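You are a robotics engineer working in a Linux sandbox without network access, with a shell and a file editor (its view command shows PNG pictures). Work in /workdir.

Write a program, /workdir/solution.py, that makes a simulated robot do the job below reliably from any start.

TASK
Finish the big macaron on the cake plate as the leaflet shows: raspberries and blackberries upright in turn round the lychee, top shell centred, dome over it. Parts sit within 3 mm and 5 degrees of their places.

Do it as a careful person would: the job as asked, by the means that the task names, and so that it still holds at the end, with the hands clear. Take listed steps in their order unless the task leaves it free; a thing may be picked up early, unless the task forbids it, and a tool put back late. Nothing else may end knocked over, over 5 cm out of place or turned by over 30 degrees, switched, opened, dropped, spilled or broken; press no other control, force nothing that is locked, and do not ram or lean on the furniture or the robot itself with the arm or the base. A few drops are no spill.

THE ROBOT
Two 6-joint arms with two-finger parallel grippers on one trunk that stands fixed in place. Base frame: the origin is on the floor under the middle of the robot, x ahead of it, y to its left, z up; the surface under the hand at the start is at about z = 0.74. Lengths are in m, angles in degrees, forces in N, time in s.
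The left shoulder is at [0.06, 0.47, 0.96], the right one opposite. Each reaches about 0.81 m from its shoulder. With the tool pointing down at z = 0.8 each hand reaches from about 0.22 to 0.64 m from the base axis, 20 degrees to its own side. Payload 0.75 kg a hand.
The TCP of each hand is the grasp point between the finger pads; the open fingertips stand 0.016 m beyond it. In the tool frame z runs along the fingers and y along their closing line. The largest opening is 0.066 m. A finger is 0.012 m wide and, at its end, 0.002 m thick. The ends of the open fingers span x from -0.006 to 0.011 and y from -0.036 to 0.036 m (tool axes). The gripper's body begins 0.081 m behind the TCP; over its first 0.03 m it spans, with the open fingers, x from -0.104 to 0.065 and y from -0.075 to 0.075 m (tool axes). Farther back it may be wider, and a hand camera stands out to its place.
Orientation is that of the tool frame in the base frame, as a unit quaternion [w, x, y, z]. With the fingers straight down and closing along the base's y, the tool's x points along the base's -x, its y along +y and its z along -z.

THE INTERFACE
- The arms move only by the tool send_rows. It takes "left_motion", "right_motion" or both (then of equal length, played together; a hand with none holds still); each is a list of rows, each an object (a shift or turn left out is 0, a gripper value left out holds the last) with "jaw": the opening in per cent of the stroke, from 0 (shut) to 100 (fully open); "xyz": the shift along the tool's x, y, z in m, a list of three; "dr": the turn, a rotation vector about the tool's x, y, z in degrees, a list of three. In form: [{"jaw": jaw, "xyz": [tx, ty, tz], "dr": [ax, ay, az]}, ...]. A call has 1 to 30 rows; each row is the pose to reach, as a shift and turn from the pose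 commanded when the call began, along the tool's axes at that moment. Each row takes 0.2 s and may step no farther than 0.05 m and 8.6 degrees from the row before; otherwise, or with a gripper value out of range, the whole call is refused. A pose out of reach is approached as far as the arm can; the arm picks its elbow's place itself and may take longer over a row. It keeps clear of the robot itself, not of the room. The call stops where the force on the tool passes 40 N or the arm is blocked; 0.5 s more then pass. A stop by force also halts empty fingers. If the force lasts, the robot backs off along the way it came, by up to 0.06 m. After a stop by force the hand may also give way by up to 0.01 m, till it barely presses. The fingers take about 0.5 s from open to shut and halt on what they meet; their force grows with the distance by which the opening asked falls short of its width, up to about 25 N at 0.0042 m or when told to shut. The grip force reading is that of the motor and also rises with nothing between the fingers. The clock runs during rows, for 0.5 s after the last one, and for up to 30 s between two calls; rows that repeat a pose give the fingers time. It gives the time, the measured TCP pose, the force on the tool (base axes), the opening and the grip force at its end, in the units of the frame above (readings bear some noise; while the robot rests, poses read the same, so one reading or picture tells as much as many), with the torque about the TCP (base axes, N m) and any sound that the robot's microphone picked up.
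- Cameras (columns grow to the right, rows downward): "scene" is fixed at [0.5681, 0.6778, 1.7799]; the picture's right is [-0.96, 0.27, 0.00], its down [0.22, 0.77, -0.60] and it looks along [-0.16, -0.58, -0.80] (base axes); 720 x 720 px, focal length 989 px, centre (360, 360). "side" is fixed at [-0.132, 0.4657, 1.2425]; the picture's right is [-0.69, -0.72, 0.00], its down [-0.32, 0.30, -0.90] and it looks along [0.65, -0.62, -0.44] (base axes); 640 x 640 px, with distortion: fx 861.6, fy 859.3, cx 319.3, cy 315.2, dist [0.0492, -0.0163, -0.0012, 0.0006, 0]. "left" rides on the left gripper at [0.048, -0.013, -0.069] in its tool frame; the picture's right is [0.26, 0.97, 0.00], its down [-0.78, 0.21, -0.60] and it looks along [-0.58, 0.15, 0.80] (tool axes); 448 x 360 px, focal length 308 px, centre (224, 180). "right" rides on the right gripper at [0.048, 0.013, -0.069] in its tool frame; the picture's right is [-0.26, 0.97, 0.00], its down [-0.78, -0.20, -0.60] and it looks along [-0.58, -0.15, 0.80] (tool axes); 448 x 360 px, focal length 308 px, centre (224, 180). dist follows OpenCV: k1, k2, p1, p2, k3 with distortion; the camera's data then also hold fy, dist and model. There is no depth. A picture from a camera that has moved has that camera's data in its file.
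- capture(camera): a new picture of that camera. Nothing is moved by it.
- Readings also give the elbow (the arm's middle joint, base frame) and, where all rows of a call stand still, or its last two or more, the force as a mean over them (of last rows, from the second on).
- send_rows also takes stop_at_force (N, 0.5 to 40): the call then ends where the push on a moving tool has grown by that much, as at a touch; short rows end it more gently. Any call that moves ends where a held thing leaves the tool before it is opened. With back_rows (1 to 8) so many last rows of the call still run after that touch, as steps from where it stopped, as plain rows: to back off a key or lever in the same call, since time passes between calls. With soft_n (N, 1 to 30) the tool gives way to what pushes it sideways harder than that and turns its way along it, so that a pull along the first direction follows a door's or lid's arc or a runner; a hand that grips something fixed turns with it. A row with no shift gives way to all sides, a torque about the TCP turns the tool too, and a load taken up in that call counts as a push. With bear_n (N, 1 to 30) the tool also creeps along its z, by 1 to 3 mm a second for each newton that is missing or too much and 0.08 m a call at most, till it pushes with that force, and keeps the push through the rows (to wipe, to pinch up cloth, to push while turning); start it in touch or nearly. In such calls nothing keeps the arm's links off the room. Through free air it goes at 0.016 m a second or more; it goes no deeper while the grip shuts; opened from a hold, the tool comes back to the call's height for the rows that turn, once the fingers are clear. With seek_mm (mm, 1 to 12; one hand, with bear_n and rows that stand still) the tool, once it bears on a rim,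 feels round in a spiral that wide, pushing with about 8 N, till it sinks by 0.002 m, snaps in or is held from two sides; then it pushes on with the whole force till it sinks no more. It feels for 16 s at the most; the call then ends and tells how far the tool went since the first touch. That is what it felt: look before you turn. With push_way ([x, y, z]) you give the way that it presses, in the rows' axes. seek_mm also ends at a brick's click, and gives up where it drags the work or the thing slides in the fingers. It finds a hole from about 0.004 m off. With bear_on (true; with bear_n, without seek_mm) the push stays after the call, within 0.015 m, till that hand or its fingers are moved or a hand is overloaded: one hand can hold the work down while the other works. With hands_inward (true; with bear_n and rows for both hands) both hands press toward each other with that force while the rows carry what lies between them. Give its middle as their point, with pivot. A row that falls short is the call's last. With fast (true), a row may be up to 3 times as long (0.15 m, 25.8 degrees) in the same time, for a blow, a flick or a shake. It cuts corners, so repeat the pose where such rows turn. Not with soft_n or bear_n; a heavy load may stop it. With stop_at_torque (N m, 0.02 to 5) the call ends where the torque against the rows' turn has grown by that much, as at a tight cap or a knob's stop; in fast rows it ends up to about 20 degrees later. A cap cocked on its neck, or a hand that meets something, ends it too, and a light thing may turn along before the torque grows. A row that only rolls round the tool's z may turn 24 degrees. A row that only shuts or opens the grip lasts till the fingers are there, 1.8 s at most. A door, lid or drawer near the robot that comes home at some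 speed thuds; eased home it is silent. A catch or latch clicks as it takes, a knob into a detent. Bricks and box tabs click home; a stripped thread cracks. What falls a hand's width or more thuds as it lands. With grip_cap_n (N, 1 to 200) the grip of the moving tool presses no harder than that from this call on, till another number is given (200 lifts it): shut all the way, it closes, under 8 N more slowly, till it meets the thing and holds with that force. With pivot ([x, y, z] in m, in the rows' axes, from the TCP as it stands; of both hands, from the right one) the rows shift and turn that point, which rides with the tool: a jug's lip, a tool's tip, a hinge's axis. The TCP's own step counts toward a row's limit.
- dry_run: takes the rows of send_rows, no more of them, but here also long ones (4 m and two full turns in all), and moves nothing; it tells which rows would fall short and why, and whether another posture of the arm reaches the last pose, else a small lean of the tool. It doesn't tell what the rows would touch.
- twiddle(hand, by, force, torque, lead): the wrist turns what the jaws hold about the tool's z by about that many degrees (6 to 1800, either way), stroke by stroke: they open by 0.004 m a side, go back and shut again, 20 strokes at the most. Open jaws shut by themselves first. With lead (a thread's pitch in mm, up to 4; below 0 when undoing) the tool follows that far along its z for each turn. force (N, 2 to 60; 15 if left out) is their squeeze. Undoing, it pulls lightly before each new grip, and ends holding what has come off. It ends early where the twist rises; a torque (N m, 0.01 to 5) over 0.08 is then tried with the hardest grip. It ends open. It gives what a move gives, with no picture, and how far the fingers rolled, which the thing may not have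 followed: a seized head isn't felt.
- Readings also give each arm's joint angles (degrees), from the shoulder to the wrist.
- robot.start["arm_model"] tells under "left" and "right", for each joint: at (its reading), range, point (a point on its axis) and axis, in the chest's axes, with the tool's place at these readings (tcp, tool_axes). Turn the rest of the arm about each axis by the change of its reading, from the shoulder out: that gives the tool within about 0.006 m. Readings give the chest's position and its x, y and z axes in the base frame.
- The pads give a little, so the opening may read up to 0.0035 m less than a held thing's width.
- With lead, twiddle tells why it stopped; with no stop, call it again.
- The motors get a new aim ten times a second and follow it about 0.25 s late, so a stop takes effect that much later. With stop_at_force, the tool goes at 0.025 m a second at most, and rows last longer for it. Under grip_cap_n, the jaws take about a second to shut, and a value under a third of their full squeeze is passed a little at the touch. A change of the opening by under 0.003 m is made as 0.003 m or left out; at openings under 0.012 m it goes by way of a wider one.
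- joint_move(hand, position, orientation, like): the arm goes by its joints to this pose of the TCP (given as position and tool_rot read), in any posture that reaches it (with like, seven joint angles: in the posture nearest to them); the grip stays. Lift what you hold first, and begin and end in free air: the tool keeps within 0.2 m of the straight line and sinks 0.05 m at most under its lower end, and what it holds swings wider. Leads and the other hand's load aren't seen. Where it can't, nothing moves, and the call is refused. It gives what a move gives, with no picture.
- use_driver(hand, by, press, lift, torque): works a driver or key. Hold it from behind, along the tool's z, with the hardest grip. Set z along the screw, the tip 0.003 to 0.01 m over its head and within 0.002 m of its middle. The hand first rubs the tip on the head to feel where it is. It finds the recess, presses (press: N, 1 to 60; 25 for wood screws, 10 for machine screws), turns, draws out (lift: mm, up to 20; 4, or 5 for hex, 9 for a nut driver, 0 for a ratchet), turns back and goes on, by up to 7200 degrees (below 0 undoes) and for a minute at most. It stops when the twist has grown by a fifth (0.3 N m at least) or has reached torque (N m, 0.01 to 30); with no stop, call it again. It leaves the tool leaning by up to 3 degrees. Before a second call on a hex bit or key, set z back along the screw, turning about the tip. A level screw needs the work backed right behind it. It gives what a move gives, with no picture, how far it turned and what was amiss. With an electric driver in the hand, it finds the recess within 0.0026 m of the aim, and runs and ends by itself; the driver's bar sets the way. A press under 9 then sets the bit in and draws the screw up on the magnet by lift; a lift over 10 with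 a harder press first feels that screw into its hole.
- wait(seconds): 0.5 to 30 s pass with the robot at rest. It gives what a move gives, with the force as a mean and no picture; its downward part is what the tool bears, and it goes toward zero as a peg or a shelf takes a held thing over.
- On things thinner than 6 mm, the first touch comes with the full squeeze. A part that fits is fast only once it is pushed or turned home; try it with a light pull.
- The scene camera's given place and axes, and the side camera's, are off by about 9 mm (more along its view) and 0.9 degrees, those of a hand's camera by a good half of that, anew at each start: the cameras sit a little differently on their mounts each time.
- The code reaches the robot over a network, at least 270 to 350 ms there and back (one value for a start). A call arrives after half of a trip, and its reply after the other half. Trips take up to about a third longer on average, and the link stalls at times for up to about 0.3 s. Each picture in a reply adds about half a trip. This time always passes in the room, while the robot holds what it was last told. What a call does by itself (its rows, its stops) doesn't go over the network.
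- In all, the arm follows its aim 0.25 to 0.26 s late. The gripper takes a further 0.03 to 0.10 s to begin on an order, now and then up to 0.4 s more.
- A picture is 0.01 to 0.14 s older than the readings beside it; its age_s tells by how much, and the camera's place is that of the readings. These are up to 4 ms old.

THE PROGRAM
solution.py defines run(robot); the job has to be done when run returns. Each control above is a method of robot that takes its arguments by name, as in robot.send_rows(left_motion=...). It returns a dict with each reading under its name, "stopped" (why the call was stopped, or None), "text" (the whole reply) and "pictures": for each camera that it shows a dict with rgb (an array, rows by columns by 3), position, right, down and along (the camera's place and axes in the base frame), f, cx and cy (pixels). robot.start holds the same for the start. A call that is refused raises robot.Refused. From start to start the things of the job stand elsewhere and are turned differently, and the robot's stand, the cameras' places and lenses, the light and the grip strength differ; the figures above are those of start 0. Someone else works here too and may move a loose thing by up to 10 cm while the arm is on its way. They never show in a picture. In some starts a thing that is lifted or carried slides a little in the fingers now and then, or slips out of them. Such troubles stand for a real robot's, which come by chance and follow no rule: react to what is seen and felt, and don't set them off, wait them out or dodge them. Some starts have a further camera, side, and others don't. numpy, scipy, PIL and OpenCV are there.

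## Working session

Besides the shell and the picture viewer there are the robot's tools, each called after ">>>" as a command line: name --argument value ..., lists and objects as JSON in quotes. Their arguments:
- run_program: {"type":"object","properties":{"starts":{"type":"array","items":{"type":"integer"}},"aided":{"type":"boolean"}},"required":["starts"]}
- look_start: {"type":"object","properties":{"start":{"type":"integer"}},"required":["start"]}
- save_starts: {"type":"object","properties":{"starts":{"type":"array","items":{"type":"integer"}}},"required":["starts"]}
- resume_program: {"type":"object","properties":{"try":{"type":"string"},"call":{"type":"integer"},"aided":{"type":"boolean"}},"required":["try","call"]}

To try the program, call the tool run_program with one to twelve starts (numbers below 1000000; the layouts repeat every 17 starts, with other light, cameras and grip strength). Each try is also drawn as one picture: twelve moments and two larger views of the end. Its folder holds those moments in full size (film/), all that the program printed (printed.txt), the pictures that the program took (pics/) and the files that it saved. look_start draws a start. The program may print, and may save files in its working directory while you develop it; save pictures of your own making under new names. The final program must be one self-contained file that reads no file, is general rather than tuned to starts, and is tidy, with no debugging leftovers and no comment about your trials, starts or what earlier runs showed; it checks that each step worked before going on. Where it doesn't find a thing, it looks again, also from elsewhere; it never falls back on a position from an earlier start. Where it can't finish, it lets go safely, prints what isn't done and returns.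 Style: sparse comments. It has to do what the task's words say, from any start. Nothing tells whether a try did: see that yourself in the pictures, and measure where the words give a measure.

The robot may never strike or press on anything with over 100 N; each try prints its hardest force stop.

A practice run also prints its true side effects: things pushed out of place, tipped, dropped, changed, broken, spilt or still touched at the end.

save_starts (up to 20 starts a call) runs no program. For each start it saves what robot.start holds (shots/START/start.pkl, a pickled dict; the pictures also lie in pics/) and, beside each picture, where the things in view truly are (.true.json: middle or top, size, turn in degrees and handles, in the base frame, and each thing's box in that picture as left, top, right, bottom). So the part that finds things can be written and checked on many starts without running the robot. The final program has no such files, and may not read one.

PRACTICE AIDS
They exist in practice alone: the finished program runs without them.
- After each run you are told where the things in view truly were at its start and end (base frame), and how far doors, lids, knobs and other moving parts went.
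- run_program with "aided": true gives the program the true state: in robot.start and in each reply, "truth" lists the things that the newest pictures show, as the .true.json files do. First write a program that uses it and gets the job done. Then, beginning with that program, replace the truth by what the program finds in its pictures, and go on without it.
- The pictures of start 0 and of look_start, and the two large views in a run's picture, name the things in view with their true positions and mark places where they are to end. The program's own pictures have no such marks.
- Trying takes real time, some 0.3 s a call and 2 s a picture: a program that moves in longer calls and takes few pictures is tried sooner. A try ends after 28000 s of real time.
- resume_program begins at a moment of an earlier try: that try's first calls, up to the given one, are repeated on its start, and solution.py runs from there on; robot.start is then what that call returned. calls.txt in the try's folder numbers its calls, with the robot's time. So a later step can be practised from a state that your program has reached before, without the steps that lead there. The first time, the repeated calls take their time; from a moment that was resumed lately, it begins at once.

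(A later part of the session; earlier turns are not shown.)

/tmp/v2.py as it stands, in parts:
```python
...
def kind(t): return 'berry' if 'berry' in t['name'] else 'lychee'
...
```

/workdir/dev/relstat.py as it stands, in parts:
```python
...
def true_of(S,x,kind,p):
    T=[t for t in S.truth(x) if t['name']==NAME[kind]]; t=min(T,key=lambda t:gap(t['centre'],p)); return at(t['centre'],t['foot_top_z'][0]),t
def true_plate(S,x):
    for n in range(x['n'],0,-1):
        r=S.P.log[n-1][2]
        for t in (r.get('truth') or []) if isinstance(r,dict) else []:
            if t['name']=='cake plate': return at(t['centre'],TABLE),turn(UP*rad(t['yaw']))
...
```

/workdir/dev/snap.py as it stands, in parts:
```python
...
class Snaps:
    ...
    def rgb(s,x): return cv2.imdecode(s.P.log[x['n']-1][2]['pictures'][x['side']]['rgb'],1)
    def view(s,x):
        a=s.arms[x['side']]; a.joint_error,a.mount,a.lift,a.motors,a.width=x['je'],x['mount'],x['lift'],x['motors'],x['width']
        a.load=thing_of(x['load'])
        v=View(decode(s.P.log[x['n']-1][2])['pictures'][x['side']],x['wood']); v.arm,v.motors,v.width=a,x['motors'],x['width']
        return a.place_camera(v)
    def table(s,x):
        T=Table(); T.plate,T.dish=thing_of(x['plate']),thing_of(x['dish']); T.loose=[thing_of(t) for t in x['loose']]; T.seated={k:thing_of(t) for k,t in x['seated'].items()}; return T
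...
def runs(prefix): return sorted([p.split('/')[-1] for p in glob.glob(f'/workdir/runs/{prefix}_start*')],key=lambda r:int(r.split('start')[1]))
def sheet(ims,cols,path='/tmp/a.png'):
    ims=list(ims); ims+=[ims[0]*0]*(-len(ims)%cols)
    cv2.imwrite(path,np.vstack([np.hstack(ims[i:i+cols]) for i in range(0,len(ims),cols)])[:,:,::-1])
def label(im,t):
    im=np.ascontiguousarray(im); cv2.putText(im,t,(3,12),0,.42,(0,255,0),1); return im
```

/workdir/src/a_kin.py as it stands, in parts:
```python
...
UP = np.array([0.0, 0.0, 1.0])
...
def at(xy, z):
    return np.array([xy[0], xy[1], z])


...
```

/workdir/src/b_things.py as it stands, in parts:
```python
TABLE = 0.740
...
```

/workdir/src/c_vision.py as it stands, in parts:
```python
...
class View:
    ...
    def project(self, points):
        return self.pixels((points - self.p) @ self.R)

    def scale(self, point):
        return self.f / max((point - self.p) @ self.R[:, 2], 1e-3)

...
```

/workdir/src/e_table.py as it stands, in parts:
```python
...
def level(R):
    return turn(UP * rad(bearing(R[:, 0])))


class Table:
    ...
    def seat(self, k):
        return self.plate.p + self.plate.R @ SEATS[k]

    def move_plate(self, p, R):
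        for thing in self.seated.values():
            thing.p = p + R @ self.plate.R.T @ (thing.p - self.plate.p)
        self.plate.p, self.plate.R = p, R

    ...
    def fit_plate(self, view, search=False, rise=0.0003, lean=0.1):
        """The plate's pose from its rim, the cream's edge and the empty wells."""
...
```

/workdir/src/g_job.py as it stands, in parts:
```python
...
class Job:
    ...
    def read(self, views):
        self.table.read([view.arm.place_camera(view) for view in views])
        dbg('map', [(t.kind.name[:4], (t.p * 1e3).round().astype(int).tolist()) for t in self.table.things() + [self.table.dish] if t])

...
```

```bash
cd /workdir && cat src/g_job.py dev/dbg.py dev/off.py dev/snap.py dev/relstat.py
```

```text
SURVEY_BEARINGS = {"left": (28, 45, 62), "right": (62, 45, 26, 5)}


class Job:
    def __init__(self, robot):
        self.robot = robot
        self.arms = [Arm(robot, side) for side in ("left", "right")]
        self.table = Table()
        self.failures = 0

    def planner(self):
        return Planner(self.table, self.arms)

    def station(self, arm, inward, reach=0.3, z=1.0, tilt=-3):
        yaw = -inward * arm.mirror[1]
        return at(arm.chain.shoulder + turn(UP * rad(yaw))[:, 0] * reach, z), facing(yaw, tilt)

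    def travel(self, arm, goal, width=None):
        """Moves an arm through free air, after the other one has made way."""
        for other in self.arms:
            if other is not arm and not other.parked:
                self.park(other)
        self.go(arm, goal, width)
        arm.parked = False

    def go(self, arm, goal, width=None):
        path = self.planner().route(arm, goal, max(arm.width, width or 0))
        if path:
            arm.follow(path, width=width)

    def park(self, arm):
        self.go(arm, arm.solve(*self.station(arm, 5, 0.27, tilt=0)))
        arm.parked = True

    def survey(self):
        """Pictures of the whole table from both hands."""
        views = []
        for arm in self.arms:
            for inward in SURVEY_BEARINGS[arm.side]:
                self.travel(arm, arm.solve(*self.station(arm, inward)), STROKE)
                views.append(arm.look())
        return views

    def look_at(self, arm, target, aside=0, tilt=0, distance=0.22):
        q = self.planner().viewpoint(arm, target, aside, tilt, distance)
        if q is None:
            return []
        self.travel(arm, q, STROKE)
        return [arm.look()]

    def sight(self, view):
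        """Notes the berries and the plate in a view as landmarks."""
        for kind in (RASPBERRY, BLACKBERRY):
            for match in view.find(kind, self.table.dish.p, 0.13, DISH_FLOOR, rise=0.01):
                if match.merit() > 0.6 and match.seen > 0.9:
                    view.arm.note(view, kind, match.p + UP * kind.middle, DISH_FLOOR + kind.middle, 0.025)
        for rough in view.find(PLATE, self.table.plate.p, 0.06, TABLE, rise=0.01, most=2)[:1]:
            scratch = Table()
            scratch.plate = Thing(PLATE, rough.p, rough.R)
            match = scratch.fit_plate(view, search=True, rise=0.003, lean=3)
            dbg('  plate', match.p, match.seen, match.support, np.degrees(turn_of(match.R)))
            if match.seen > 0.7 and match.support > 0.7:
                for point in ring(8) * 0.06 + UP * 0.025:
                    view.arm.note(view, PLATE, match.p + match.R @ point, TABLE + 0.025, 0.015)

    def calibrate(self, arm):
        """Looks at the dish and the plate from several sides to find the errors of the arm's readings."""
        near, far = sorted((self.table.dish, self.table.plate), key=lambda thing: gap(thing.p, arm.chain.shoulder))
        views = []
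        for thing, aside, tilt, distance in ((near, 0, 5, 0.3), (near, 35, 0, 0.24), (near, -35, 0, 0.24),
                                             (near, 0, 22, 0.22), (near, 0, 0, 0.19), (far, 0, 10, 0.25)):
            for view in self.look_at(arm, thing.p + UP * 0.02, aside, tilt, distance):
                views.append(view)
                self.sight(view)
                if arm.sightings:
                    misfit = arm.calibrate_joints()
                    dbg('cal', arm.side, len(arm.sightings), len(arm.landmarks), misfit, np.degrees(arm.joint_error), arm.lift * 1e3)
        return views

    def align_arms(self, views):
        """Sets the two shoulder joints' zeros so that both hands see the plate and the dish in one place."""
        rows, misses = list(np.eye(2) * 0.002 / rad(0.6)), [0, 0]
        for kind in (PLATE, DISH):
            seen = [self.table.candidates([view for view in views if view.arm is arm], kind) for arm in self.arms]
            if all(seen) and gap(seen[0][0].p, seen[1][0].p) < 0.035:
                p = seen[0][0].p
                levers = [np.cross(arm.chain.axes[0], p - arm.chain.shoulder)[:2] for arm in self.arms]
                rows += list(np.c_[levers[0], -levers[1]])
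                misses += list((seen[1][0].p - p)[:2])
        for arm, change in zip(self.arms, np.linalg.lstsq(np.array(rows), np.array(misses), rcond=None)[0]):
            arm.joint_error[0] += change
        dbg('align', np.array(misses) * 1e3, [np.degrees(arm.joint_error[0]) for arm in self.arms])

    def read(self, views):
        self.table.read([view.arm.place_camera(view) for view in views])
        dbg('map', [(t.kind.name[:4], (t.p * 1e3).round().astype(int).tolist()) for t in self.table.things() + [self.table.dish] if t])

    def prepare(self):
        for arm in self.arms[::-1]:
            arm.swing(*self.station(arm, 5, 0.27, tilt=0))
            arm.parked = True
        views = self.survey()
        for arm in self.arms:
            own = [view for view in views if view.arm is arm]
            self.travel(arm, arm.solve(*self.station(arm, 30, tilt=-20)), 0.036)
            if not arm.calibrate_mount(own[-2:] + [arm.look()]):
                raise Trouble(f"the {arm.side} camera doesn't see its fingers")
        self.read(views)
        for arm in self.arms[::-1]:
            views += self.calibrate(arm)
        self.align_arms([view.arm.place_camera(view) for view in views])
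        self.read(views)

    def locate(self, view, thing, half):
        """Finds a thing near its place on the map and puts it right."""
        kind, others = thing.kind, [other for other in self.table.things() if other not in (thing, self.table.plate)]
        view = view.without(other for other in others if norm(other.p - view.p) < norm(thing.p - view.p))
        starts = [thing.p] + (view.blobs(kind, thing.p, half, thing.p[2], 3) if half else [])
        match = max((fit([view], kind.outlines, p, reach=0.004, rise=0.004, lean=2 * (kind is SHELL)) for p in starts),
                    key=Match.merit)
        p = match.p if kind is SHELL else view.settle(kind, match.p, thing.floor)
        dbg(' locate', kind.name, (p - thing.p) * 1e3, 'dz', (match.p[2] - thing.floor) * 1e3, match.seen, match.support, view.coloured(kind, match.p))
        if match.seen < 0.25 or match.support < 0.5 or view.coloured(kind, match.p) < 0.3 or norm(p - thing.p) > half + 0.006:
            raise Trouble(f"the {kind.name} isn't where it was")
        thing.p = p
        return match

    def vertical(self, arm, point, R, start, end):
        """Waypoints that take a point of the tool straight up or down."""
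        steps = int(norm(end - start) / 0.035) + 1
        return [arm.solve(p - R @ point, R) for p in np.linspace(start, end, steps + 1)]

    def pick(self, leg):
        arm, thing, kind = leg.arm, leg.thing, leg.thing.kind
        R, base = facing(leg.pick_yaw, leg.tilt), kind.grip.base(leg.tilt)
        thing.floor = self.table.floor(kind, thing.p)
        self.travel(arm, arm.solve(thing.p + watch_offset(R, HOVER) - R @ base, R), kind.grip.width + APPROACH)
        self.locate(arm.look(), thing, 0.022)
        arm.follow(self.vertical(arm, base, R, thing.p + UP * HOVER, thing.p + UP * 0.002), 0.6)
        self.locate(arm.look(), thing, 0)
        arm.bring(base, thing.p + UP * 0.3 * MM, R, 1.0 * MM, 1.2 * MM)
        arm.set_jaws(0, kind.grip.force)
        dbg(' closed', arm.width)
        if abs(arm.width - kind.grip.width) > 0.005:
            raise Trouble(f"the {kind.name} wasn't caught")
        match = self.locate(arm.look(), thing, 0)
        p, tool = arm.pose()
        arm.load = Thing(kind, tool.T @ (thing.p - p), tool.T @ (match.R if kind is SHELL else np.eye(3)))
        arm.load.bias = tool.T @ (thing.p - match.p)
        dbg(' held', (arm.load.p - base) * 1e3)
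        self.table.loose.remove(thing)
        arm.follow(self.vertical(arm, arm.load.p, R, thing.p, thing.p + UP * HOVER)[1:], 0.6)

    def check_load(self, arm, view):
        """Finds the part in the fingers again, as it may have slid."""
        load, (p, R), held = arm.load, arm.pose(), arm.carried()
        match = fit([view], load.kind.outlines, held.p - R @ load.bias, held.R, 0.003, 0.004, 2 * (load.kind is SHELL))
        dbg(' in hand', (R.T @ (match.p - p) + load.bias - load.p) * 1e3, match.seen, match.support, arm.width)
        if match.seen > 0.3 and match.support > 0.55 and load.kind.radius > 0.02:
            load.p, load.R = R.T @ (match.p - p) + load.bias, R.T @ match.R

    def check_plate(self, view, search=False):
        match = self.table.fit_plate(view, search)
        dbg(' plate', (match.p - self.table.plate.p) * 1e3, bearing((match.R @ self.table.plate.R.T)[:, 0]), match.seen, match.support)
        if match.seen > 0.1 and match.support > 0.55:
            self.table.move_plate(at(match.p, TABLE), level(match.R))
            return True
        return False

    def put(self, leg):
        arm, seat, kind = leg.arm, leg.goal.seat, leg.arm.load.kind
        R, hover = facing(leg.put_yaw, leg.tilt), kind.grip.hover

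        def aim():
            view = arm.look()
            self.check_load(arm, view)
            if seat is not None:
                view = view.without([arm.carried()] if kind is not DOME else [])
                if not self.check_plate(view):
                    raise Trouble("the plate isn't where it was")
            return leg.goal.p if seat is None else self.table.seat(seat)

        self.travel(arm, arm.solve(leg.goal.p + watch_offset(R, hover) - R @ arm.load.p, R))
        target = aim()
        arm.follow(self.vertical(arm, arm.load.p, R, target + UP * hover, target + UP * 0.008), 0.6)
        target = aim()
        arm.bring(arm.load.p, target + UP * 1.5 * MM, R, 0.7 * MM, 1.5 * MM)
        thing = arm.carried()
        dbg(' down', (thing.p - target) * 1e3, arm.look() and '')
        arm.set_jaws(arm.width + kind.grip.release)
        dbg(' open', arm.look() and '')
        base, arm.load = arm.load.p, None
        thing.p[2], thing.R, thing.floor = target[2], np.eye(3), target[2]
        if seat is None:
            self.table.loose.append(thing)
        else:
            self.table.seated[seat] = thing
        arm.follow(self.vertical(arm, base, R, target, target + UP * HOVER)[1:] + [arm.solve(target + watch_offset(R, HOVER) - R @ base, R)], 0.6)
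        view = arm.look()
        try:
            self.locate(view, thing, 0)
        except Trouble:
            pass
        dbg(' placed', (thing.p - target) * 1e3)
        dbg('TRUTH', truth_report())

    def inspect_plate(self, arm):
        for view in self.look_at(arm, self.table.plate.p + UP * 0.025, distance=0.2):
            self.check_plate(view, search=True)

    def serve(self, kind, seats):
        """Fills the seats with parts of one kind."""
        table = self.table
        while any(k not in table.seated for k in seats):
            goals = [Goal(table.seat(k), k) for k in seats if k not in table.seated]
            leg = self.planner().next_leg([thing for thing in table.loose if thing.kind is kind], goals)
            if leg.arm is None:
                raise Trouble(f"no {kind.name} can be brought to the plate")
            try:
                self.pick(leg)
                self.put(leg)
            except Trouble as trouble:
                dbg('TROUBLE', trouble)
                self.failures += 1
                if self.failures > 3:
                    raise
                self.recover(leg)

    def recover(self, leg):
        arm = leg.arm
        arm.look()
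        if arm.load and arm.width > arm.load.kind.grip.width - 0.006:
            raise Trouble("holding")
        arm.load = None
        p, R = arm.pose()
        arm.follow([arm.solve(p + UP * 0.03, R)], 0.6)
        arm.swing(*arm.chain.pose(arm.motors))
        self.read(self.survey())
        self.inspect_plate(min(self.arms, key=lambda arm: gap(arm.chain.shoulder, self.table.plate.p)))

    def work(self):
        table = self.table
        self.prepare()
        arm = min(self.arms, key=lambda arm: gap(arm.chain.shoulder, table.plate.p))
        self.inspect_plate(arm)
        slant = wrap(bearing(table.plate.R[:, 0]) - bearing(table.plate.p - arm.chain.shoulder), 90)
        first = int(abs(slant) > 22.5)
        self.serve(RASPBERRY, range(first, 8, 2))
        self.serve(BLACKBERRY, range(1 - first, 8, 2))
        self.serve(LYCHEE, [CENTRE])
        self.inspect_plate(arm)
        self.serve(SHELL, [TOP])
        self.inspect_plate(arm)
        self.serve(DOME, [COVER])
        self.inspect_plate(arm)
        for arm in self.arms:
            self.park(arm)


def run(robot):
    Job(robot).work()

# ---- development wrapper
import pickle, traceback
np.set_printoptions(precision=4, suppress=True, linewidth=200)
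class Tap:
    def __init__(s, robot):
        s.r = robot; s.start = robot.start; s.Refused = robot.Refused; s.log = []; s.truth = robot.start.get('truth'); s.t = 0
    def __getattr__(s, name):
        f = getattr(s.r, name)
        def call(**kw):
            try: r = f(**kw)
            except s.Refused as e:
                s.log.append((name, kw, ('refused', str(e)))); raise
            r2 = dict(r)
            if r.get('pictures'):
                r2['pictures'] = {k: dict(p, rgb=cv2.imencode('.png', p['rgb'])[1]) for k, p in r['pictures'].items()}
            s.log.append((name, kw, r2))
            if r.get('truth'): s.truth = r['truth']
            s.t = r.get('time_s', s.t)
            return r
        return call
MOVES = []; DBG = []; REPLAY = False
def dbg(*a):
    line = f'[{len(TAP.log)} {TAP.t:.0f}s] ' + ' '.join(f'{x:.4g}' if isinstance(x, float) else str(x) for x in a); DBG.append(line)
    if REPLAY: print(line)
def truth_report():
    T = TAP.truth or []; P = [t for t in T if t['name'] == 'cake plate']
    if not P: return ''
    c = np.array(P[0]['centre']); out = []
    for t in T:
        d = np.array(t['centre']) - c
        if t is not P[0] and np.hypot(*d[:2]) < .06:
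            k = min(range(9), key=lambda k: gap(turn(UP * rad(P[0]['yaw'])) @ SEATS[k], d))
            out.append('%s %.1f t%s z%.0f' % (t['name'][:4], 1e3 * gap(turn(UP * rad(P[0]['yaw'])) @ SEATS[k], d), t['tilt'], t['foot_top_z'][0] * 1e3))
    return '; '.join(out)
_follow = Arm.follow
def follow(self, goals, *a, **k):
    q0 = self.q; d0 = self.drag.copy(); _follow(self, goals, *a, **k)
    MOVES.append(dict(side=self.side, q0=q0, goals=goals, q=self.q, drag=d0, drag1=self.drag.copy(), miss=self.pose(goals[-1])[0] - self.pose()[0], n=len(self.robot.log)))
Arm.follow = follow
SNAPS = []
def snap_thing(t): return t and (t.kind and t.kind.name, t.p.copy(), t.R.copy())
_look = Arm.look
def look(self):
    import sys
    v = _look(self); T = JOB.table; f = sys._getframe(1)
    SNAPS.append(dict(n=len(TAP.log), side=self.side, tag=f.f_code.co_name, p=v.p.copy(), R=v.R.copy(), wood=self.wood[1], motors=self.motors.copy(), width=self.width,
                      je=self.joint_error.copy(), mount=self.mount.copy(), lift=self.lift, tool=self.pose(), load=snap_thing(self.load), bias=getattr(self.load, 'bias', None),
                      plate=snap_thing(T.plate), dish=snap_thing(T.dish), loose=[snap_thing(t) for t in T.loose], seated={k: snap_thing(t) for k, t in T.seated.items()}))
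    return v
Arm.look = look
_init = Job.__init__
def init(self, robot):
    global JOB
    JOB = self; _init(self, robot)
Job.__init__ = init
_run = run
def run(robot):
    global TAP
    TAP = tap = Tap(robot)
    try: _run(tap)
    except Exception: print(traceback.format_exc()[-300:])
    if not REPLAY: open('dbg.txt', 'w').write('\n'.join(DBG))
    print('|'.join(l for l in DBG if 'TROUBLE' in l)[:600])
    print('calls', len(tap.log), 'pics', sum(l[0] == 'capture' for l in tap.log), 'time', tap.t)
    if not REPLAY: pickle.dump(dict(start=robot.start, log=tap.log, moves=MOVES, snaps=SNAPS), open('log.pkl', 'wb'))
import pickle,time,json,glob,sys
for f in sorted(glob.glob('/workdir/src/[a-z]_*.py')): exec(compile(open(f).read(),f,'exec'))
np.set_printoptions(precision=4,suppress=True,linewidth=200)
def dbg(*a): print(*[f'{x:.4g}' if isinstance(x,float) else x for x in a])
def decode(r):
    r=dict(r)
    if r.get('pictures'): r['pictures']={k:dict(p,rgb=cv2.imdecode(p['rgb'],1)) for k,p in r['pictures'].items()}
    return r
class Play:
    class Refused(Exception): pass
    def __init__(s,run):
        s.d=pickle.load(open(f'/workdir/runs/{run}/log.pkl','rb')); s.start=s.d['start']; s.log=s.d['log']; s.i=0
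    def capture(s,camera): return decode(s.log[s.i][2])
    def views(s,arms):
        out=[]
        for s.i,(name,kw,r) in enumerate(s.log):
            for k,a in arms.items():
                if isinstance(r,dict) and k+'_tool_rot' in r: a.read(r)
            if name=='capture' and kw['camera'] in arms:
                a=arms[kw['camera']]; out.append(a.look()); out[-1].i=s.i
        return out
    def truth(s,i=None):
        T={}
        for r in [s.start]+[l[2] for l in s.log[:i]]:
            if isinstance(r,dict):
                for t in r.get('truth') or []: T[t['name'],tuple(t['centre'])]=t
        return list(T.values())
exec(open('/workdir/dev/off.py').read())
KINDS={k.name:k for k in (RASPBERRY,BLACKBERRY,LYCHEE,SHELL,DOME,PLATE,DISH)}
def thing_of(s): return s and Thing(KINDS[s[0]],s[1].copy(),s[2].copy())
class Snaps:
    def __init__(s,run):
        s.run=run; s.P=Play(run); s.snaps=s.P.d['snaps']; s.arms={k:Arm(s.P,k) for k in('left','right')}; s.by={x['n']:x for x in s.snaps}
    def rgb(s,x): return cv2.imdecode(s.P.log[x['n']-1][2]['pictures'][x['side']]['rgb'],1)
    def view(s,x):
        a=s.arms[x['side']]; a.joint_error,a.mount,a.lift,a.motors,a.width=x['je'],x['mount'],x['lift'],x['motors'],x['width']
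        a.load=thing_of(x['load'])
        v=View(decode(s.P.log[x['n']-1][2])['pictures'][x['side']],x['wood']); v.arm,v.motors,v.width=a,x['motors'],x['width']
        return a.place_camera(v)
    def table(s,x):
        T=Table(); T.plate,T.dish=thing_of(x['plate']),thing_of(x['dish']); T.loose=[thing_of(t) for t in x['loose']]; T.seated={k:thing_of(t) for k,t in x['seated'].items()}; return T
    def truth(s,x):
        for n in range(x['n'],0,-1):
            r=s.P.log[n-1][2]
            if isinstance(r,dict) and r.get('truth'): return r['truth']
def runs(prefix): return sorted([p.split('/')[-1] for p in glob.glob(f'/workdir/runs/{prefix}_start*')],key=lambda r:int(r.split('start')[1]))
def sheet(ims,cols,path='/tmp/a.png'):
    ims=list(ims); ims+=[ims[0]*0]*(-len(ims)%cols)
    cv2.imwrite(path,np.vstack([np.hstack(ims[i:i+cols]) for i in range(0,len(ims),cols)])[:,:,::-1])
def label(im,t):
    im=np.ascontiguousarray(im); cv2.putText(im,t,(3,12),0,.42,(0,255,0),1); return im
exec(open('/workdir/dev/snap.py').read())
NAME={'raspberry':'raspberry','blackberry':'blackberry','lychee':'peeled lychee','top shell':'rose topped shell','dome':'cake dome'}
def releases(run):
    S=Snaps(run)
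    for i,x in enumerate(S.snaps[:-1]):
        y=S.snaps[i+1]
        if x['load'] and x['tag']=='put' and y['load'] and y['width']>x['width']+.003: yield S,i,x
def true_of(S,x,kind,p):
    T=[t for t in S.truth(x) if t['name']==NAME[kind]]; t=min(T,key=lambda t:gap(t['centre'],p)); return at(t['centre'],t['foot_top_z'][0]),t
def true_plate(S,x):
    for n in range(x['n'],0,-1):
        r=S.P.log[n-1][2]
        for t in (r.get('truth') or []) if isinstance(r,dict) else []:
            if t['name']=='cake plate': return at(t['centre'],TABLE),turn(UP*rad(t['yaw']))
if __name__=='__main__':
  rows=[]
  for run in runs(sys.argv[1]):
    for S,i,x in releases(run):
        p,R=x['tool']; est=p+R@x['load'][1]; pl=x['plate']
        if gap(est,pl[1])>.05: continue
        tr,t=true_of(S,x,x['load'][0],est); tp,tR=true_plate(S,x)
        zk={'top shell':[9],'dome':[10]}.get(x['load'][0],range(9))
        e_est=min((est-pl[1]-pl[2]@SEATS[k] for k in zk),key=norm); e_tr=min((tr-tp-tR@SEATS[k] for k in zk),key=norm)
        yaw=bearing(-R[:,0]); Y=turn(UP*rad(yaw)); tilt=np.degrees(np.arccos(-R[2,2]))
        rows.append([list(NAME).index(x['load'][0]),tilt,*(Y.T@e_est*1e3),*(Y.T@(e_tr-e_est)*1e3),t['tilt'],int(run.split('start')[1]),x['n'],x['side']=='left',np.degrees(x['motors'][2])])
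  A=np.array(rows); np.set_printoptions(precision=2)
  for name,m in (('rasp',A[:,0]==0),('black',A[:,0]==1),('lychee',A[:,0]==2),('shell',A[:,0]==3),('dome',A[:,0]==4),('berry tilt<15',(A[:,0]<2)&(A[:,1]<15)),('berry tilt>15',(A[:,0]<2)&(A[:,1]>=15)),('berry left',(A[:,0]<2)&(A[:,11]==1)),('berry right',(A[:,0]<2)&(A[:,11]==0))):
    print(name,m.sum(),'est mean',A[m,2:5].mean(0),'sd',A[m,2:5].std(0),'| err mean',A[m,5:8].mean(0),'sd',A[m,5:8].std(0))
  tot=A[:,2:5]+A[:,5:8]
  for r,t in zip(A,tot):
    if np.hypot(*t[:2])>2.0 or t[2]>4.5 or r[8]>4: print(r[[9,10,0,1,12,8]].round(),'est',r[2:5],'err',r[5:8])
```

```bash
cd /workdir && ls runs/012_start0 runs/012_start0/film | head -40; cat runs/012_start0/dbg.txt | cut -c1-220 | sed -n 1,70p; cat dev/x4.py
```

```text
runs/012_start0:
calls.txt
dbg.txt
film
film.png
log.pkl
pics
printed.txt
solution.py

runs/012_start0/film:
00_0s.png
01_25s.png
02_64s.png
03_97s.png
04_144s.png
05_185s.png
06_247s.png
07_308s.png
08_380s.png
09_473s.png
10_620s.png
11_742s.png
[23 45s] leaflet 0.4052711 (array([ 0.6283, -0.0678,  0.74  ]), 1.0)
[23 45s] map [('top ', [326, -273, 744]), ('dome', [509, -324, 740]), ('rasp', [359, 199, 744]), ('rasp', [416, 188, 744]), ('rasp', [355, 148, 744]), ('rasp', [350, 96, 744]), ('blac', [469, 181, 740]), ('blac', [463, 1
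[25 54s]   plate [ 0.492  -0.0812  0.7384] 1 0.8994 [-2.6578 -1.4462 30.8547]
[25 54s] cal right 8 8 0.05193 [-0.     -0.1524 -0.1093  1.2259 -0.0331  0.3987] 0.0779
[27 58s]   plate [ 0.4847 -0.0837  0.7379] 0.9799 0.915 [-1.2573 -0.3531 30.0802]
[27 58s] cal right 20 12 0.1237 [ 0.     -0.2208 -0.1989  3.0196 -0.1839  4.3578] 0.006097
[29 64s]   plate [ 0.4849 -0.0788  0.7394] 0.9885 0.9419 [  0.0965   0.3313 -19.384 ]
[29 64s] cal right 28 12 0.1788 [ 0.     -0.591   0.2392  2.8232 -0.1006  3.9828] -0.4434
[31 68s]   plate [ 0.4889 -0.081   0.7429] 0.9684 0.3442 [  1.3154  -3.7372 -19.2705]
[31 68s] cal right 28 12 0.1788 [ 0.     -0.591   0.2392  2.8232 -0.1006  3.9828] -0.4434
[33 73s]   plate [ 0.4853 -0.0805  0.7405] 0.9454 0.924 [-0.0423  0.2529 25.7851]
[33 73s] cal right 36 12 0.2661 [-0.     -0.4973  0.3686  2.6461 -0.4494  4.2122] 0.1133
[35 77s] cal right 43 16 0.2302 [-0.     -0.5838  0.448   2.6339 -0.5395  4.2163] -0.1284
[38 88s]   plate [ 0.4964 -0.084   0.7391] 1 0.6494 [ -1.9261   1.2556 -17.5714]
[38 88s] cal left 8 8 0.02614 [ 0.     -0.2347 -0.2189 -0.6716 -0.1228 -0.2266] 0.118
[40 92s] cal left 16 8 0.07931 [-0.     -0.1337 -0.013  -2.189   0.0016  0.2379] -0.08062
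[42 97s]   plate [ 0.502  -0.0802  0.7416] 0.5948 0.8116 [ -0.4751   0.0264 -18.5098]
[42 97s] cal left 23 8 0.1226 [ 0.      0.0591 -0.1543 -2.6498 -0.1275  0.1587] -0.02818
[44 102s]   plate [ 0.5025 -0.08    0.7404] 0.5 0.7586 [ -0.0231  -0.1364 -18.3618]
[44 102s] cal left 29 8 0.1407 [ 0.      0.0803 -0.1685 -2.5566 -0.1279 -0.049 ] 0.05306
[46 106s]   plate [ 0.5    -0.0804  0.7405] 0.9828 0.883 [ -0.1638   0.0342 -18.9949]
[46 106s] cal left 37 16 0.1138 [ 0.      0.1287 -0.1978 -2.5495 -0.1013 -0.0644] 0.1697
[46 106s] align [  0.       0.     -13.894   -0.0131 -13.9634   1.223 ] [np.float64(0.7751317915671682), np.float64(-0.8500362946638724)]
[46 106s] leaflet 0.41899222 (array([ 0.6348, -0.0771,  0.74  ]), -3.0000000000000004)
[46 106s] map [('top ', [316, -265, 743]), ('dome', [506, -332, 740]), ('rasp', [370, 205, 744]), ('rasp', [364, 154, 744]), ('rasp', [358, 104, 744]), ('rasp', [421, 199, 744]), ('blac', [408, 97, 744]), ('blac', [465, 
[49 130s]  plate [1.5778 0.3087 1.1337] -20.05 0.9483 0.9242
[49 130s] plan 2.088 ('right', 'raspberry', array([0.3575, 0.1037, 0.744 ]), 'tilt', 17, 'yaw', 63, 38, 'seat', 7, array([ 0.5073, -0.1159,  0.77  ]))
[51 136s]  locate raspberry [-0.4779  0.0959  0.209 ] dz 0.5611 1 0.9792 0.9968
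[53 139s]  locate raspberry [ 0.0328 -0.2626  0.0153] dz 0.4354 1 0.8333 0.9495
[56 146s]  closed 0.0178
[57 146s]  locate raspberry [ 1.0004  0.341  -0.6374] dz -0.7772 0.75 0.6944 0.9315
[57 146s]  held [-0.9466 -0.3261  0.5864]
[60 153s]  in hand [-0.3064 -0.0547  0.4006] 0.75 0.9167 0.0178
[60 153s]  plate [-0.8735 -0.0175  0.351 ] -0.2348 0.5 0.9138
[62 156s]  in hand [ 6.2763  1.5735 -9.3838] 0.6667 0.875 0.0178
[62 156s]  plate [0.1268 0.4143 0.4093] 0.07267 0.4454 0.8129
[64 158s]  down [-0.114 -0.496  0.374] 
[66 160s]  open 
[68 163s]  locate raspberry [-1.3425 -0.7582  1.6211] dz 4.206 1 0.75 0.9858
[68 163s]  placed [-1.4565 -1.2542  1.6211]
[68 163s] TRUTH rasp 0.5 t0 z770
[68 163s] plan 4.497 ('left', 'raspberry', array([0.3704, 0.2048, 0.744 ]), 'tilt', 0, 'yaw', -41, -51, 'seat', None, array([0.3535, 0.1027, 0.744 ]))
[71 176s]  locate raspberry [-0.1207 -0.018   0.3172] dz 0.9421 1 0.9375 1
[73 179s]  locate raspberry [-0.011  -0.1315  0.1208] dz 0.9291 1 0.9167 0.9888
[76 185s]  closed 0.0182
[77 185s]  locate raspberry [ 0.2446 -0.2937 -0.7385] dz -0.6402 0.7708 0.8378 0.9698
[77 185s]  held [0.7508 0.1993 1.4135]
[80 192s]  in hand [ 0.0612 -0.0515 -0.0936] 0.7708 0.8649 0.0182
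[82 195s]  in hand [ 0.16   -0.0681 -0.2719] 0.7708 0.8649 0.0182
[84 197s]  down [-0.0731  0.6268  1.3052] 
[86 199s]  open 
[88 202s]  locate raspberry [0.1175 1.5318 0.4269] dz 1.283 1 0.9375 0.9991
[88 202s]  placed [0.0444 2.1585 0.4269]
[88 202s] TRUTH rasp 0.5 t0 z770
[88 202s] plan 2.06 ('right', 'raspberry', array([0.3536, 0.1048, 0.7444]), 'tilt', 17, 'yaw', 63, 43, 'seat', 5, array([ 0.4639, -0.0999,  0.77  ]))
[91 216s]  locate raspberry [ 0.0015 -0.1141 -0.3275] dz 0.2698 1 0.9792 0.998
[93 219s]  locate raspberry [-0.1377  0.3034  0.0932] dz 0.3725 1 0.875 0.9998
[99 231s]  closed 0.0175
[100 231s]  locate raspberry [ 0.2688  0.6627 -0.3605] dz -0.315 0.7292 0.8571 0.9756
[100 231s]  held [-1.746  -0.3948  0.4696]
[103 238s]  in hand [ 0.088   0.1095 -0.1762] 0.7083 0.9412 0.0175
[103 238s]  plate [-0.02   -0.3671  0.3387] -0.03676 0.4634 0.8421
[105 241s]  in hand [-0.0221 -0.0549  0.0601] 0.7292 0.8286 0.0175
[105 241s]  plate [-0.7381 -0.2425  0.2444] -0.1117 0.4604 0.8477
[108 245s]  down [ 0.7633 -0.009   1.7747] 
[110 247s]  open 
[112 250s]  locate raspberry [-1.7244 -0.726   1.7209] dz 4.371 1 0.7292 0.9932
[112 250s]  placed [-0.9611 -0.735   1.7209]
[112 250s] TRUTH rasp 1.2 t0 z770; rasp 0.5 t0 z770
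[112 250s] plan 4.497 ('left', 'raspberry', array([0.364 , 0.1543, 0.744 ]), 'tilt', 0, 'yaw', -46, -51, 'seat', None, array([0.3535, 0.1027, 0.744 ]))

RNG = np.random.default_rng(5)
OFF = [None]
_bring = Arm.bring
def bring(self, point, target, R, across, height):
    if self.load and target[2] > .76:
        a = RNG.uniform(0, 2 * np.pi); m = RNG.uniform(2.3, 4.5) * MM
        target = target + m * np.array([np.cos(a), np.sin(a), 0]) + UP * 0.002
    _bring(self, point, target, R, across, height)
Arm.bring = bring
def work(self):
    global RNG
    RNG = np.random.default_rng(int(abs(self.robot.start['truth'][0]['centre'][1]) * 1e3))
    table = self.table
    self.prepare()
    arm = min(self.arms, key=lambda arm: gap(arm.chain.shoulder, table.plate.p))
    self.inspect_plate(arm)
    self.serve(RASPBERRY, range(0, 8, 2))
    self.serve(BLACKBERRY, range(1, 8, 2))
    self.serve(LYCHEE, [CENTRE])
    for aside, tilt, d in ((0, 0, .16), (40, 0, .16), (-40, 0, .16), (0, -15, .16), (0, -25, .16), (0, -15, .2)):
        self.look_at(arm, table.plate.p + UP * 0.035, aside, tilt, d)
Job.work = work
```

View /workdir/start0/pics/000_scene.png

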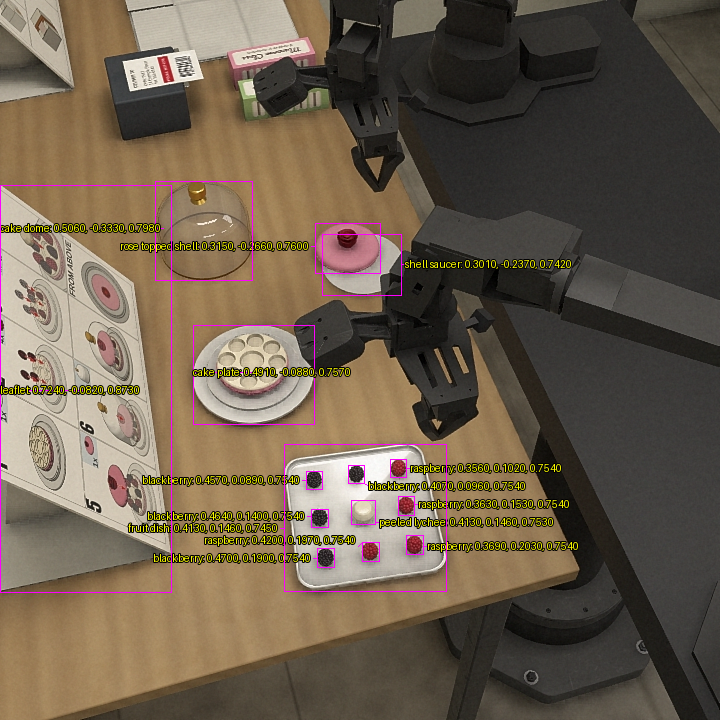

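```bash
cd /workdir && python3 dev/relstat.py 012; for r in runs/012_start*; do echo $r; grep -A14 "plan.*top shell" $r/dbg.txt | grep -v "plan" | cut -c1-150 | tail -11;  done 2>/dev/null | head -120; cat /tmp/b.py /tmp/b2.py dev/berrydata.py
```

```text
rasp 44 est mean [-0.01 -0.02  1.51] sd [0.41 0.36 0.92] | err mean [-0.27  0.02  0.24] sd [0.79 0.47 0.58]
black 44 est mean [ 0.07 -0.04  1.67] sd [0.41 0.39 0.85] | err mean [-0.55  0.13  0.19] sd [0.69 0.56 0.74]
lychee 11 est mean [0.07 0.06 1.88] sd [0.35 0.34 0.86] | err mean [-0.56  0.19  0.12] sd [0.78 0.6  0.67]
shell 6 est mean [0.27 0.15 1.65] sd [0.23 0.27 0.49] | err mean [-0.69  0.15 -1.15] sd [0.48 0.29 1.47]
dome 5 est mean [-0.11  0.16  1.23] sd [0.64 0.4  0.28] | err mean [ 0.29  0.01 -1.03] sd [0.69 0.6  0.34]
berry tilt<15 43 est mean [ 0.05 -0.03  1.59] sd [0.45 0.33 0.81] | err mean [-0.42  0.05  0.34] sd [0.79 0.55 0.59]
berry tilt>15 45 est mean [ 0.01 -0.03  1.59] sd [0.38 0.41 0.95] | err mean [-0.41  0.09  0.1 ] sd [0.72 0.49 0.71]
berry left 38 est mean [0.06 0.03 1.84] sd [0.39 0.41 1.07] | err mean [-0.16  0.07  0.24] sd [0.66 0.55 0.65]
berry right 50 est mean [ 0.01 -0.07  1.4 ] sd [0.43 0.33 0.66] | err mean [-0.61  0.07  0.2 ] sd [0.76 0.5  0.67]
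[  8. 126.   0.   6.  89.   0.] est [0.3  0.09 1.16] err [-2.97  0.26  0.84]
[  8. 187.   1.  12.  91.   1.] est [-0.6   0.27  1.68] err [-2.26  0.63  1.32]
[  8. 210.   1.  17.  83.   1.] est [-0.35 -0.62  1.96] err [-1.8  -0.07  0.04]
[  8. 289.   2.  22.  96.   0.] est [-0.52 -0.44  2.94] err [-0.87 -1.   -0.94]
[ 13. 108.   0.  26.  46.   0.] est [-0.25 -0.06  3.19] err [-1.88 -0.13 -1.19]
[ 13. 175.   1.  22.  47.   0.] est [-0.75 -0.38  1.62] err [-1.38 -0.22 -0.62]
[ 13. 290.   1.  22.  86.   9.] est [0.73 0.1  1.4 ] err [-0.59  0.94 -1.4 ]
[ 13. 309.   2.  22.  41.   0.] est [0.09 0.3  1.  ] err [-2.25  0.3  -1.  ]
runs/012_start0
[355 728s]  locate top shell [0.3611 0.2553 1.1808] dz 4.003 0.7232 0.8889 1
[357 731s]  locate top shell [ 0.4452  0.1655 -0.0903] dz 3.913 0.6875 0.8701 1
[358 734s]  closed 0.0241
[359 734s]  locate top shell [ 0.971   0.0422 -0.9344] dz 2.978 0.5536 0.8065 1
[359 734s]  held [ 0.2123 -0.681   2.1664]
[362 741s]  in hand [-0.206   0.0455  0.32  ] 0.5536 0.8226 0.0241
[362 741s]  plate [0.3479 0.2191 0.3081] 0.008313 0.09375 1
[362 741s] TROUBLE the plate isn't where it was
runs/012_start11
[322 634s]  locate top shell [ 0.6774  1.2165 -1.0045] dz 0.948 0.5536 0.8226 1
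[322 634s]  held [-0.6676  1.0179  1.3489]
[325 641s]  in hand [-0.2308  0.0405  0.5367] 0.5714 0.9219 0.0247
[325 641s]  plate [ 0.1026 -0.5174  0.2999] 0.02375 0.125 1
[327 644s]  in hand [0.021  0.0136 0.014 ] 0.5714 0.8906 0.0247
[327 644s]  plate [-0.0701  0.0872  0.2851] -0.001423 0.15 1
[329 647s]  down [-0.0799  0.3198  1.6976] 
[331 649s]  open 
[333 651s]  locate top shell [-1.0375 -0.609  -0.0298] dz -0.02978 0.6964 0.8077 1
[333 651s]  placed [-1.1173 -0.2892 -0.0298]
[333 651s] TRUTH rasp 0.7 t0 z770; blac 0.3 t0 z770; rasp 0.7 t0 z770; blac 2.0 t0 z770; rasp 1.6 t0 z770; blac 1.3 t0 z770; rasp 0.7 t0 z770; blac 2.
runs/012_start12
[236 474s]  locate top shell [-0.6943 -1.3645 -2.3656] dz -0.8782 0.6429 0.8194 1
[238 478s]  locate top shell [-0.7717 -0.3436 -0.8273] dz -1.706 0.6429 0.8194 1
[241 485s]  closed 0.0244
[242 485s]  locate top shell [ 0.9754  0.3598 -0.1937] dz -1.899 0.5 0.8214 1
[242 485s]  held [-0.5255 -0.2863  1.2396]
[245 492s]  in hand [-0.0953 -0.0101  0.064 ] 0.5 0.7857 0.0244
[245 492s]  plate [0. 0. 0.] -2.803e-18 0 0
[245 492s] TROUBLE the plate isn't where it was
runs/012_start13
[318 636s]  locate top shell [-0.0137  0.4549  0.9993] dz 3.191 0.7232 0.8765 1
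[320 640s]  locate top shell [0.033  0.2965 0.3707] dz 3.562 0.6607 0.8514 1
[321 643s]  closed 0.0241
[322 643s]  locate top shell [ 1.625  -0.2243 -0.9612] dz 2.601 0.5446 0.7705 1
[322 643s]  held [ 0.4657 -1.0146  1.7431]
[325 650s]  in hand [-0.102  -0.0018  0.2934] 0.5446 0.7869 0.0241
[325 650s]  plate [ 1.5338  0.4599 -0.5983] -0.009184 0.06875 1
[325 650s] TROUBLE the plate isn't where it was
runs/012_start14
[230 452s]  locate top shell [ 0.3932  0.8452 -0.6387] dz 2.93 0.5804 0.7846 1
[230 452s]  held [-0.6414  0.6157  0.864 ]
[233 459s]  in hand [-0.32   -0.0403  0.5093] 0.5804 0.8 0.0245
[233 459s]  plate [-1.9535  0.0566 -0.1257] 0.01167 0.1062 1
[235 462s]  in hand [-0.0064  0.0315 -0.0065] 0.5804 0.7846 0.0245
[235 462s]  plate [0.1256 0.3719 0.5924] 0.01449 0.125 1
[238 466s]  down [0.075  0.0746 1.3603] 
[240 468s]  open 
[242 471s]  locate top shell [-0.8021 -1.2369  0.057 ] dz 0.05698 0.75 0.8333 1
[242 471s]  placed [-0.727  -1.1623  0.057 ]
[242 471s] TRUTH rasp 1.1 t0 z770; blac 0.3 t0 z770; rasp 0.5 t0 z770; blac 0.3 t0 z770; rasp 0.5 t0 z770; blac 0.8 t0 z770; rasp 0.5 t0 z770; blac 1.
runs/012_start2
[353 718s]  locate top shell [-0.2218  0.0933 -0.6802] dz 2.741 0.7143 0.7875 1
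[355 721s]  locate top shell [0.5969 0.4509 0.132 ] dz 2.873 0.6875 0.8442 1
[357 726s]  closed 0.0246
[358 726s]  locate top shell [ 0.5821  0.5605 -1.2683] dz 1.605 0.5446 0.8525 1
[358 726s]  held [0.0059 0.5094 1.4261]
[361 733s]  in hand [ 0.0031 -0.1191  0.3141] 0.5714 0.8281 0.0246
[361 733s]  plate [-0.0802 -0.1649 -0.4041] 0.0124 0.1 1
[361 733s] TROUBLE the plate isn't where it was
runs/012_start3
[278 598s]  locate top shell [-0.1489  1.5231 -0.7976] dz 1.084 0.5625 0.8571 1
[278 598s]  held [-0.8071 -0.0822  2.0662]
[281 604s]  in hand [-0.2979 -0.0122  0.4934] 0.5714 0.8281 0.0244
[281 604s]  plate [0.3782 0.3832 0.3626] 0.006624 0.1187 1
[283 607s]  in hand [-0.0174 -0.0289  0.0197] 0.5714 0.8438 0.0244
[283 607s]  plate [-0.2584 -0.0824  0.1854] -0.0183 0.15 1
[285 610s]  down [0.0734 0.6281 0.7574] 
[287 612s]  open 
[289 614s]  locate top shell [-0.5536 -0.1478  0.5518] dz 0.5518 0.7321 0.8293 1
[289 614s]  placed [-0.4802  0.4803  0.5518]
[289 614s] TRUTH rasp 0.7 t0 z770; blac 1.4 t0 z770; rasp 0.7 t0 z770; blac 1.5 t0 z770; rasp 0.7 t0 z770; blac 1.0 t0 z770; rasp 0.5 t0 z770; blac 1.
runs/012_start5
[370 727s]  locate top shell [ 1.0733 -0.042  -0.704 ] dz 3.98 0.6071 0.8971 1
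[370 727s]  held [-0.2076 -0.7233  0.5737]
[373 734s]  in hand [-0.4537  0.0415  1.4292] 0.6071 0.8235 0.024
[373 734s]  plate [ 0.09    0.522  -0.2577] -0.02074 0.1375 1
[375 736s]  in hand [ 0.0141 -0.0221  0.0162] 0.6071 0.8235 0.024
[375 736s]  plate [-0.0033 -0.1594 -0.5169] -0.001292 0.1625 0.9615
[379 742s]  down [-0.4493  0.4634  1.681 ] 
[381 744s]  open 
[383 747s]  locate top shell [-0.7576 -0.1155 -0.2279] dz -0.2279 0.7321 0.8537 0.9983
[383 747s]  placed [-1.2069  0.3479 -0.2279]
[383 747s] TRUTH rasp 1.5 t0 z770; blac 1.3 t0 z770; rasp 0.5 t0 z770; blac 0.1 t0 z770; rasp 0.5 t0 z770; blac 0.1 t0 z770; rasp 0.5 t0 z770; blac 1.
runs/012_start6
runs/012_start7
[325 643s]  locate top shell [ 0.7477  0.7527 -0.4445] dz 4.219 0.5804 0.8615 1
[325 643s]  held [-0.2225 -0.3385  1.4168]
[328 650s]  in hand [-0.1914 -0.1061  0.1773] 0.5804 0.8923 0.0243
[328 650s]  plate [ 0.205   0.238  -0.0491] -0.01852 0.1125 1
[330 652s]  in hand [ 0.0918  0.0382 -0.0274] 0.5804 0.8769 0.0243
[330 652s]  plate [-0.5103 -0.1996  0.1819] 0.00575 0.1375 1
[332 655s]  down [0.4306 0.4146 2.1585] 
[334 657s]  open 
[336 660s]  locate top shell [-0.7206  0.084   0.8919] dz 0.8919 0.7321 0.8171 1
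[336 660s]  placed [-0.2899  0.4986  0.8919]
[336 660s] TRUTH rasp 1.0 t0 z770; blac 1.4 t0 z770; rasp 0.2 t0 z770; blac 1.1 t0 z770; rasp 1.6 t0 z770; blac 1.2 t0 z770; rasp 0.8 t0 z770; blac 0.
runs/012_start8
[297 576s]  locate top shell [-1.3277  6.1435  0.6823] dz 4.05 0.6964 0.8333 1
[299 579s]  locate top shell [ 0.3332  0.3268 -0.3076] dz 3.742 0.6518 0.8356 1
[302 586s]  closed 0.0243
[303 586s]  locate top shell [ 0.395   0.3702 -1.1034] dz 2.638 0.4911 0.8909 1
[303 586s]  held [-0.0307  0.4398  2.4213]
[306 593s]  in hand [-0.314  -0.1208  0.2936] 0.5 0.875 0.0243
[306 593s]  plate [-2.5211 -1.6504  1.3832] 0.004867 0.09375 1
[306 593s] TROUBLE the plate isn't where it was
runs/012_start9
[237 476s]  locate top shell [ 0.1125  1.0193 -0.6671] dz 1.906 0.6071 0.7353 1
[237 476s]  held [0.0933 0.866  0.6046]
[240 483s]  in hand [-0.2903  0.0442  0.5102] 0.6161 0.7681 0.0245
[240 483s]  plate [0.1113 0.5443 0.0364] -0.006266 0.1187 1
[242 486s]  in hand [-0.0149 -0.033  -0.0987] 0.6161 0.7246 0.0245
[242 486s]  plate [-0.2303  0.1405 -0.2094] -0.02784 0.1562 1
[245 490s]  down [ 0.2487 -0.0233  2.2224] 
[247 492s]  open 
[249 494s]  locate top shell [-0.3674 -0.4896  0.401 ] dz 0.401 0.75 0.7857 1
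[249 494s]  placed [-0.1187 -0.5129  0.401 ]
[249 494s] TRUTH rasp 1.0 t0 z770; blac 0.2 t0 z770; rasp 0.2 t0 z770; blac 1.0 t0 z770; rasp 0.2 t0 z770; blac 1.0 t0 z770; rasp 1.0 t0 z770; blac 1.
import functools,builtins; builtins.functools=functools
exec(open('/workdir/dev/berrydata.py').read())
S=[(d,v) for pre in('012','013') for d,v in berry_samples(pre) if pre=='013' and d['tilt']>4 or d['n']%5==0]
print(len(S)); 
for d,v in S: v.arm=None; v.channels={'green':v.green}; v.rg=v.gb=None
pickle.dump([(d,v.__dict__) for d,v in S],open('/tmp/bv.pkl','wb'))
print([(d['run'][4:],d['n'],d['what'],d['tilt']) for d,v in S if d['tilt']>4])
exec(open('/workdir/dev/snap.py').read())
def V(dd): v=View.__new__(View); v.__dict__=dd; return v
S=[(d,V(v)) for d,v in pickle.load(open('/tmp/bv.pkl','rb'))]
STEP=1;MOST=180;VERB=0
for a in sys.argv[1:]: exec(a)
t=time.time(); berry_gallery(); t=time.time(); rows=[]
for d,v in S[::STEP]:
    m=berry_pose(v,d['p'],np.eye(3),.0035 if d['what'] in('open','after') else .002,MOST)
    tilt=np.degrees(np.arccos(m.R[2,2])); k=LAST.index(m)
    other=max([x.support for x in LAST if x.R[:,2]@m.R[:,2]<.97]+[0])
    rows.append((d['what'],tilt,d['tilt'],m.support,k,other))
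    tilt=min(tilt,180-tilt) if d['tilt']>50 else tilt; rows[-1]=(d['what'],tilt,*rows[-1][2:])
    if abs(tilt-d['tilt'])>7 and VERB: print(d['run'][4:],d['n'],d['what'],d['kind'][:4],'true',d['tilt'],'est %.0f sup %.2f seen %.2f k%d other %.2f'%(tilt,m.support,m.seen,k,other))
A=np.array([r[1:] for r in rows]); print(sys.argv[1:],'%.2fs'%((time.time()-t)/len(rows)),'bad',(abs(A[:,0]-A[:,1])>7).sum(),'tilt err %.2f'%np.median(abs(A[:,0]-A[:,1])),'sup',np.percentile(A[:,2],[0,10,50]).round(2),'k',np.bincount(np.int32(A[:,3])),'margin',np.percentile(A[:,2]-A[:,4],[0,10,50]).round(2))
__name__='x'
exec(open('/workdir/dev/relstat.py').read())
# patches round berries with their truth, for the drupelet matcher
def berry_samples(prefix):
    for run in runs(prefix):
        S=Snaps(run)
        for i,x in enumerate(S.snaps):
            if x['tag'] not in('pick','put') : continue
            v=S.view(x); tip=x['tool'][0]
            if x['load']:
                t=v.arm.carried(); what='open' if x['width']>.022 else 'held'
                if what=='open': t.p=at(t.p,.770 if t.p[2]>.76 else .744)
            else:
                ts=[thing_of(t) for t in x['loose']+list(x['seated'].values())]; t=min(ts,key=lambda t:gap(t.p,tip+x['tool'][1][:,2]*.02))
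                what='after' if x['tag']=='put' else 'closed' if x['width']<.022 else 'near' if S.snaps[i-1]['tag']=='pick' else 'watch'
                if x['tag']=='pick':
                    m=fit([v],t.kind.outlines,t.p,reach=.004,rise=.004)
                    if m.support<.7: continue
                    t.p=v.settle(t.kind,m.p,.744)
            if t.kind not in(RASPBERRY,BLACKBERRY): continue
            tp,tr=true_of(S,x,t.kind.name,t.p)
            if norm(tp-t.p)<.008: yield dict(run=run,n=x['n'],what=what,kind=t.kind.name,p=t.p,tp=tp,yaw=tr['yaw'],tilt=tr['tilt']),v
```

```bash
cd /workdir && cat > /tmp/l.py <<'EOF'
__name__='x'
exec(open('/workdir/dev/relstat.py').read())
data=[]
for run in runs('012')+runs('013'):
    S=Snaps(run)
    for x in S.snaps:
        if x['tag']=='look_at' and 8 in x['seated'] and 9 not in x['seated']:
            v=S.view(x); T=S.table(x); m=T.fit_plate(v,True)
            if m.support<.5: print('plate?',run,x['n'],m.support); continue
            T.move_plate(at(m.p,TABLE),level(m.R))
            tr,t=true_of(S,x,'lychee',T.seat(8)); tp,tR=true_plate(S,x)
            v.arm=None
            data.append((run,x['n'],v.__dict__,[snap_thing for snap_thing in [(k,t.kind.name,t.p) for k,t in T.seated.items()]],T.seat(8),tr-tp-UP*.03,t['tilt'],m.p[2]-TABLE))
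pickle.dump(data,open('/tmp/ly.pkl','wb')); print(len(data))
ims=[]
for run,n,dd,seated,c,off,tilt,dz in data:
    S=Snaps(run); x=S.by[n]; v=S.view(x); rgb=S.rgb(x); u=v.project(c+UP*.008); s=v.scale(c)*.03
    M=np.array([[90/s,0,90-u[0]*90/s],[0,90/s,90-u[1]*90/s]]); ims.append(label(cv2.warpAffine(rgb,M,(180,180),flags=cv2.INTER_CUBIC),f'{run[9:]} {np.hypot(*off[:2])*1e3:.1f} t{tilt}'))
sheet(ims,7)
EOF
python3 /tmp/l.py
```

```text
29
```

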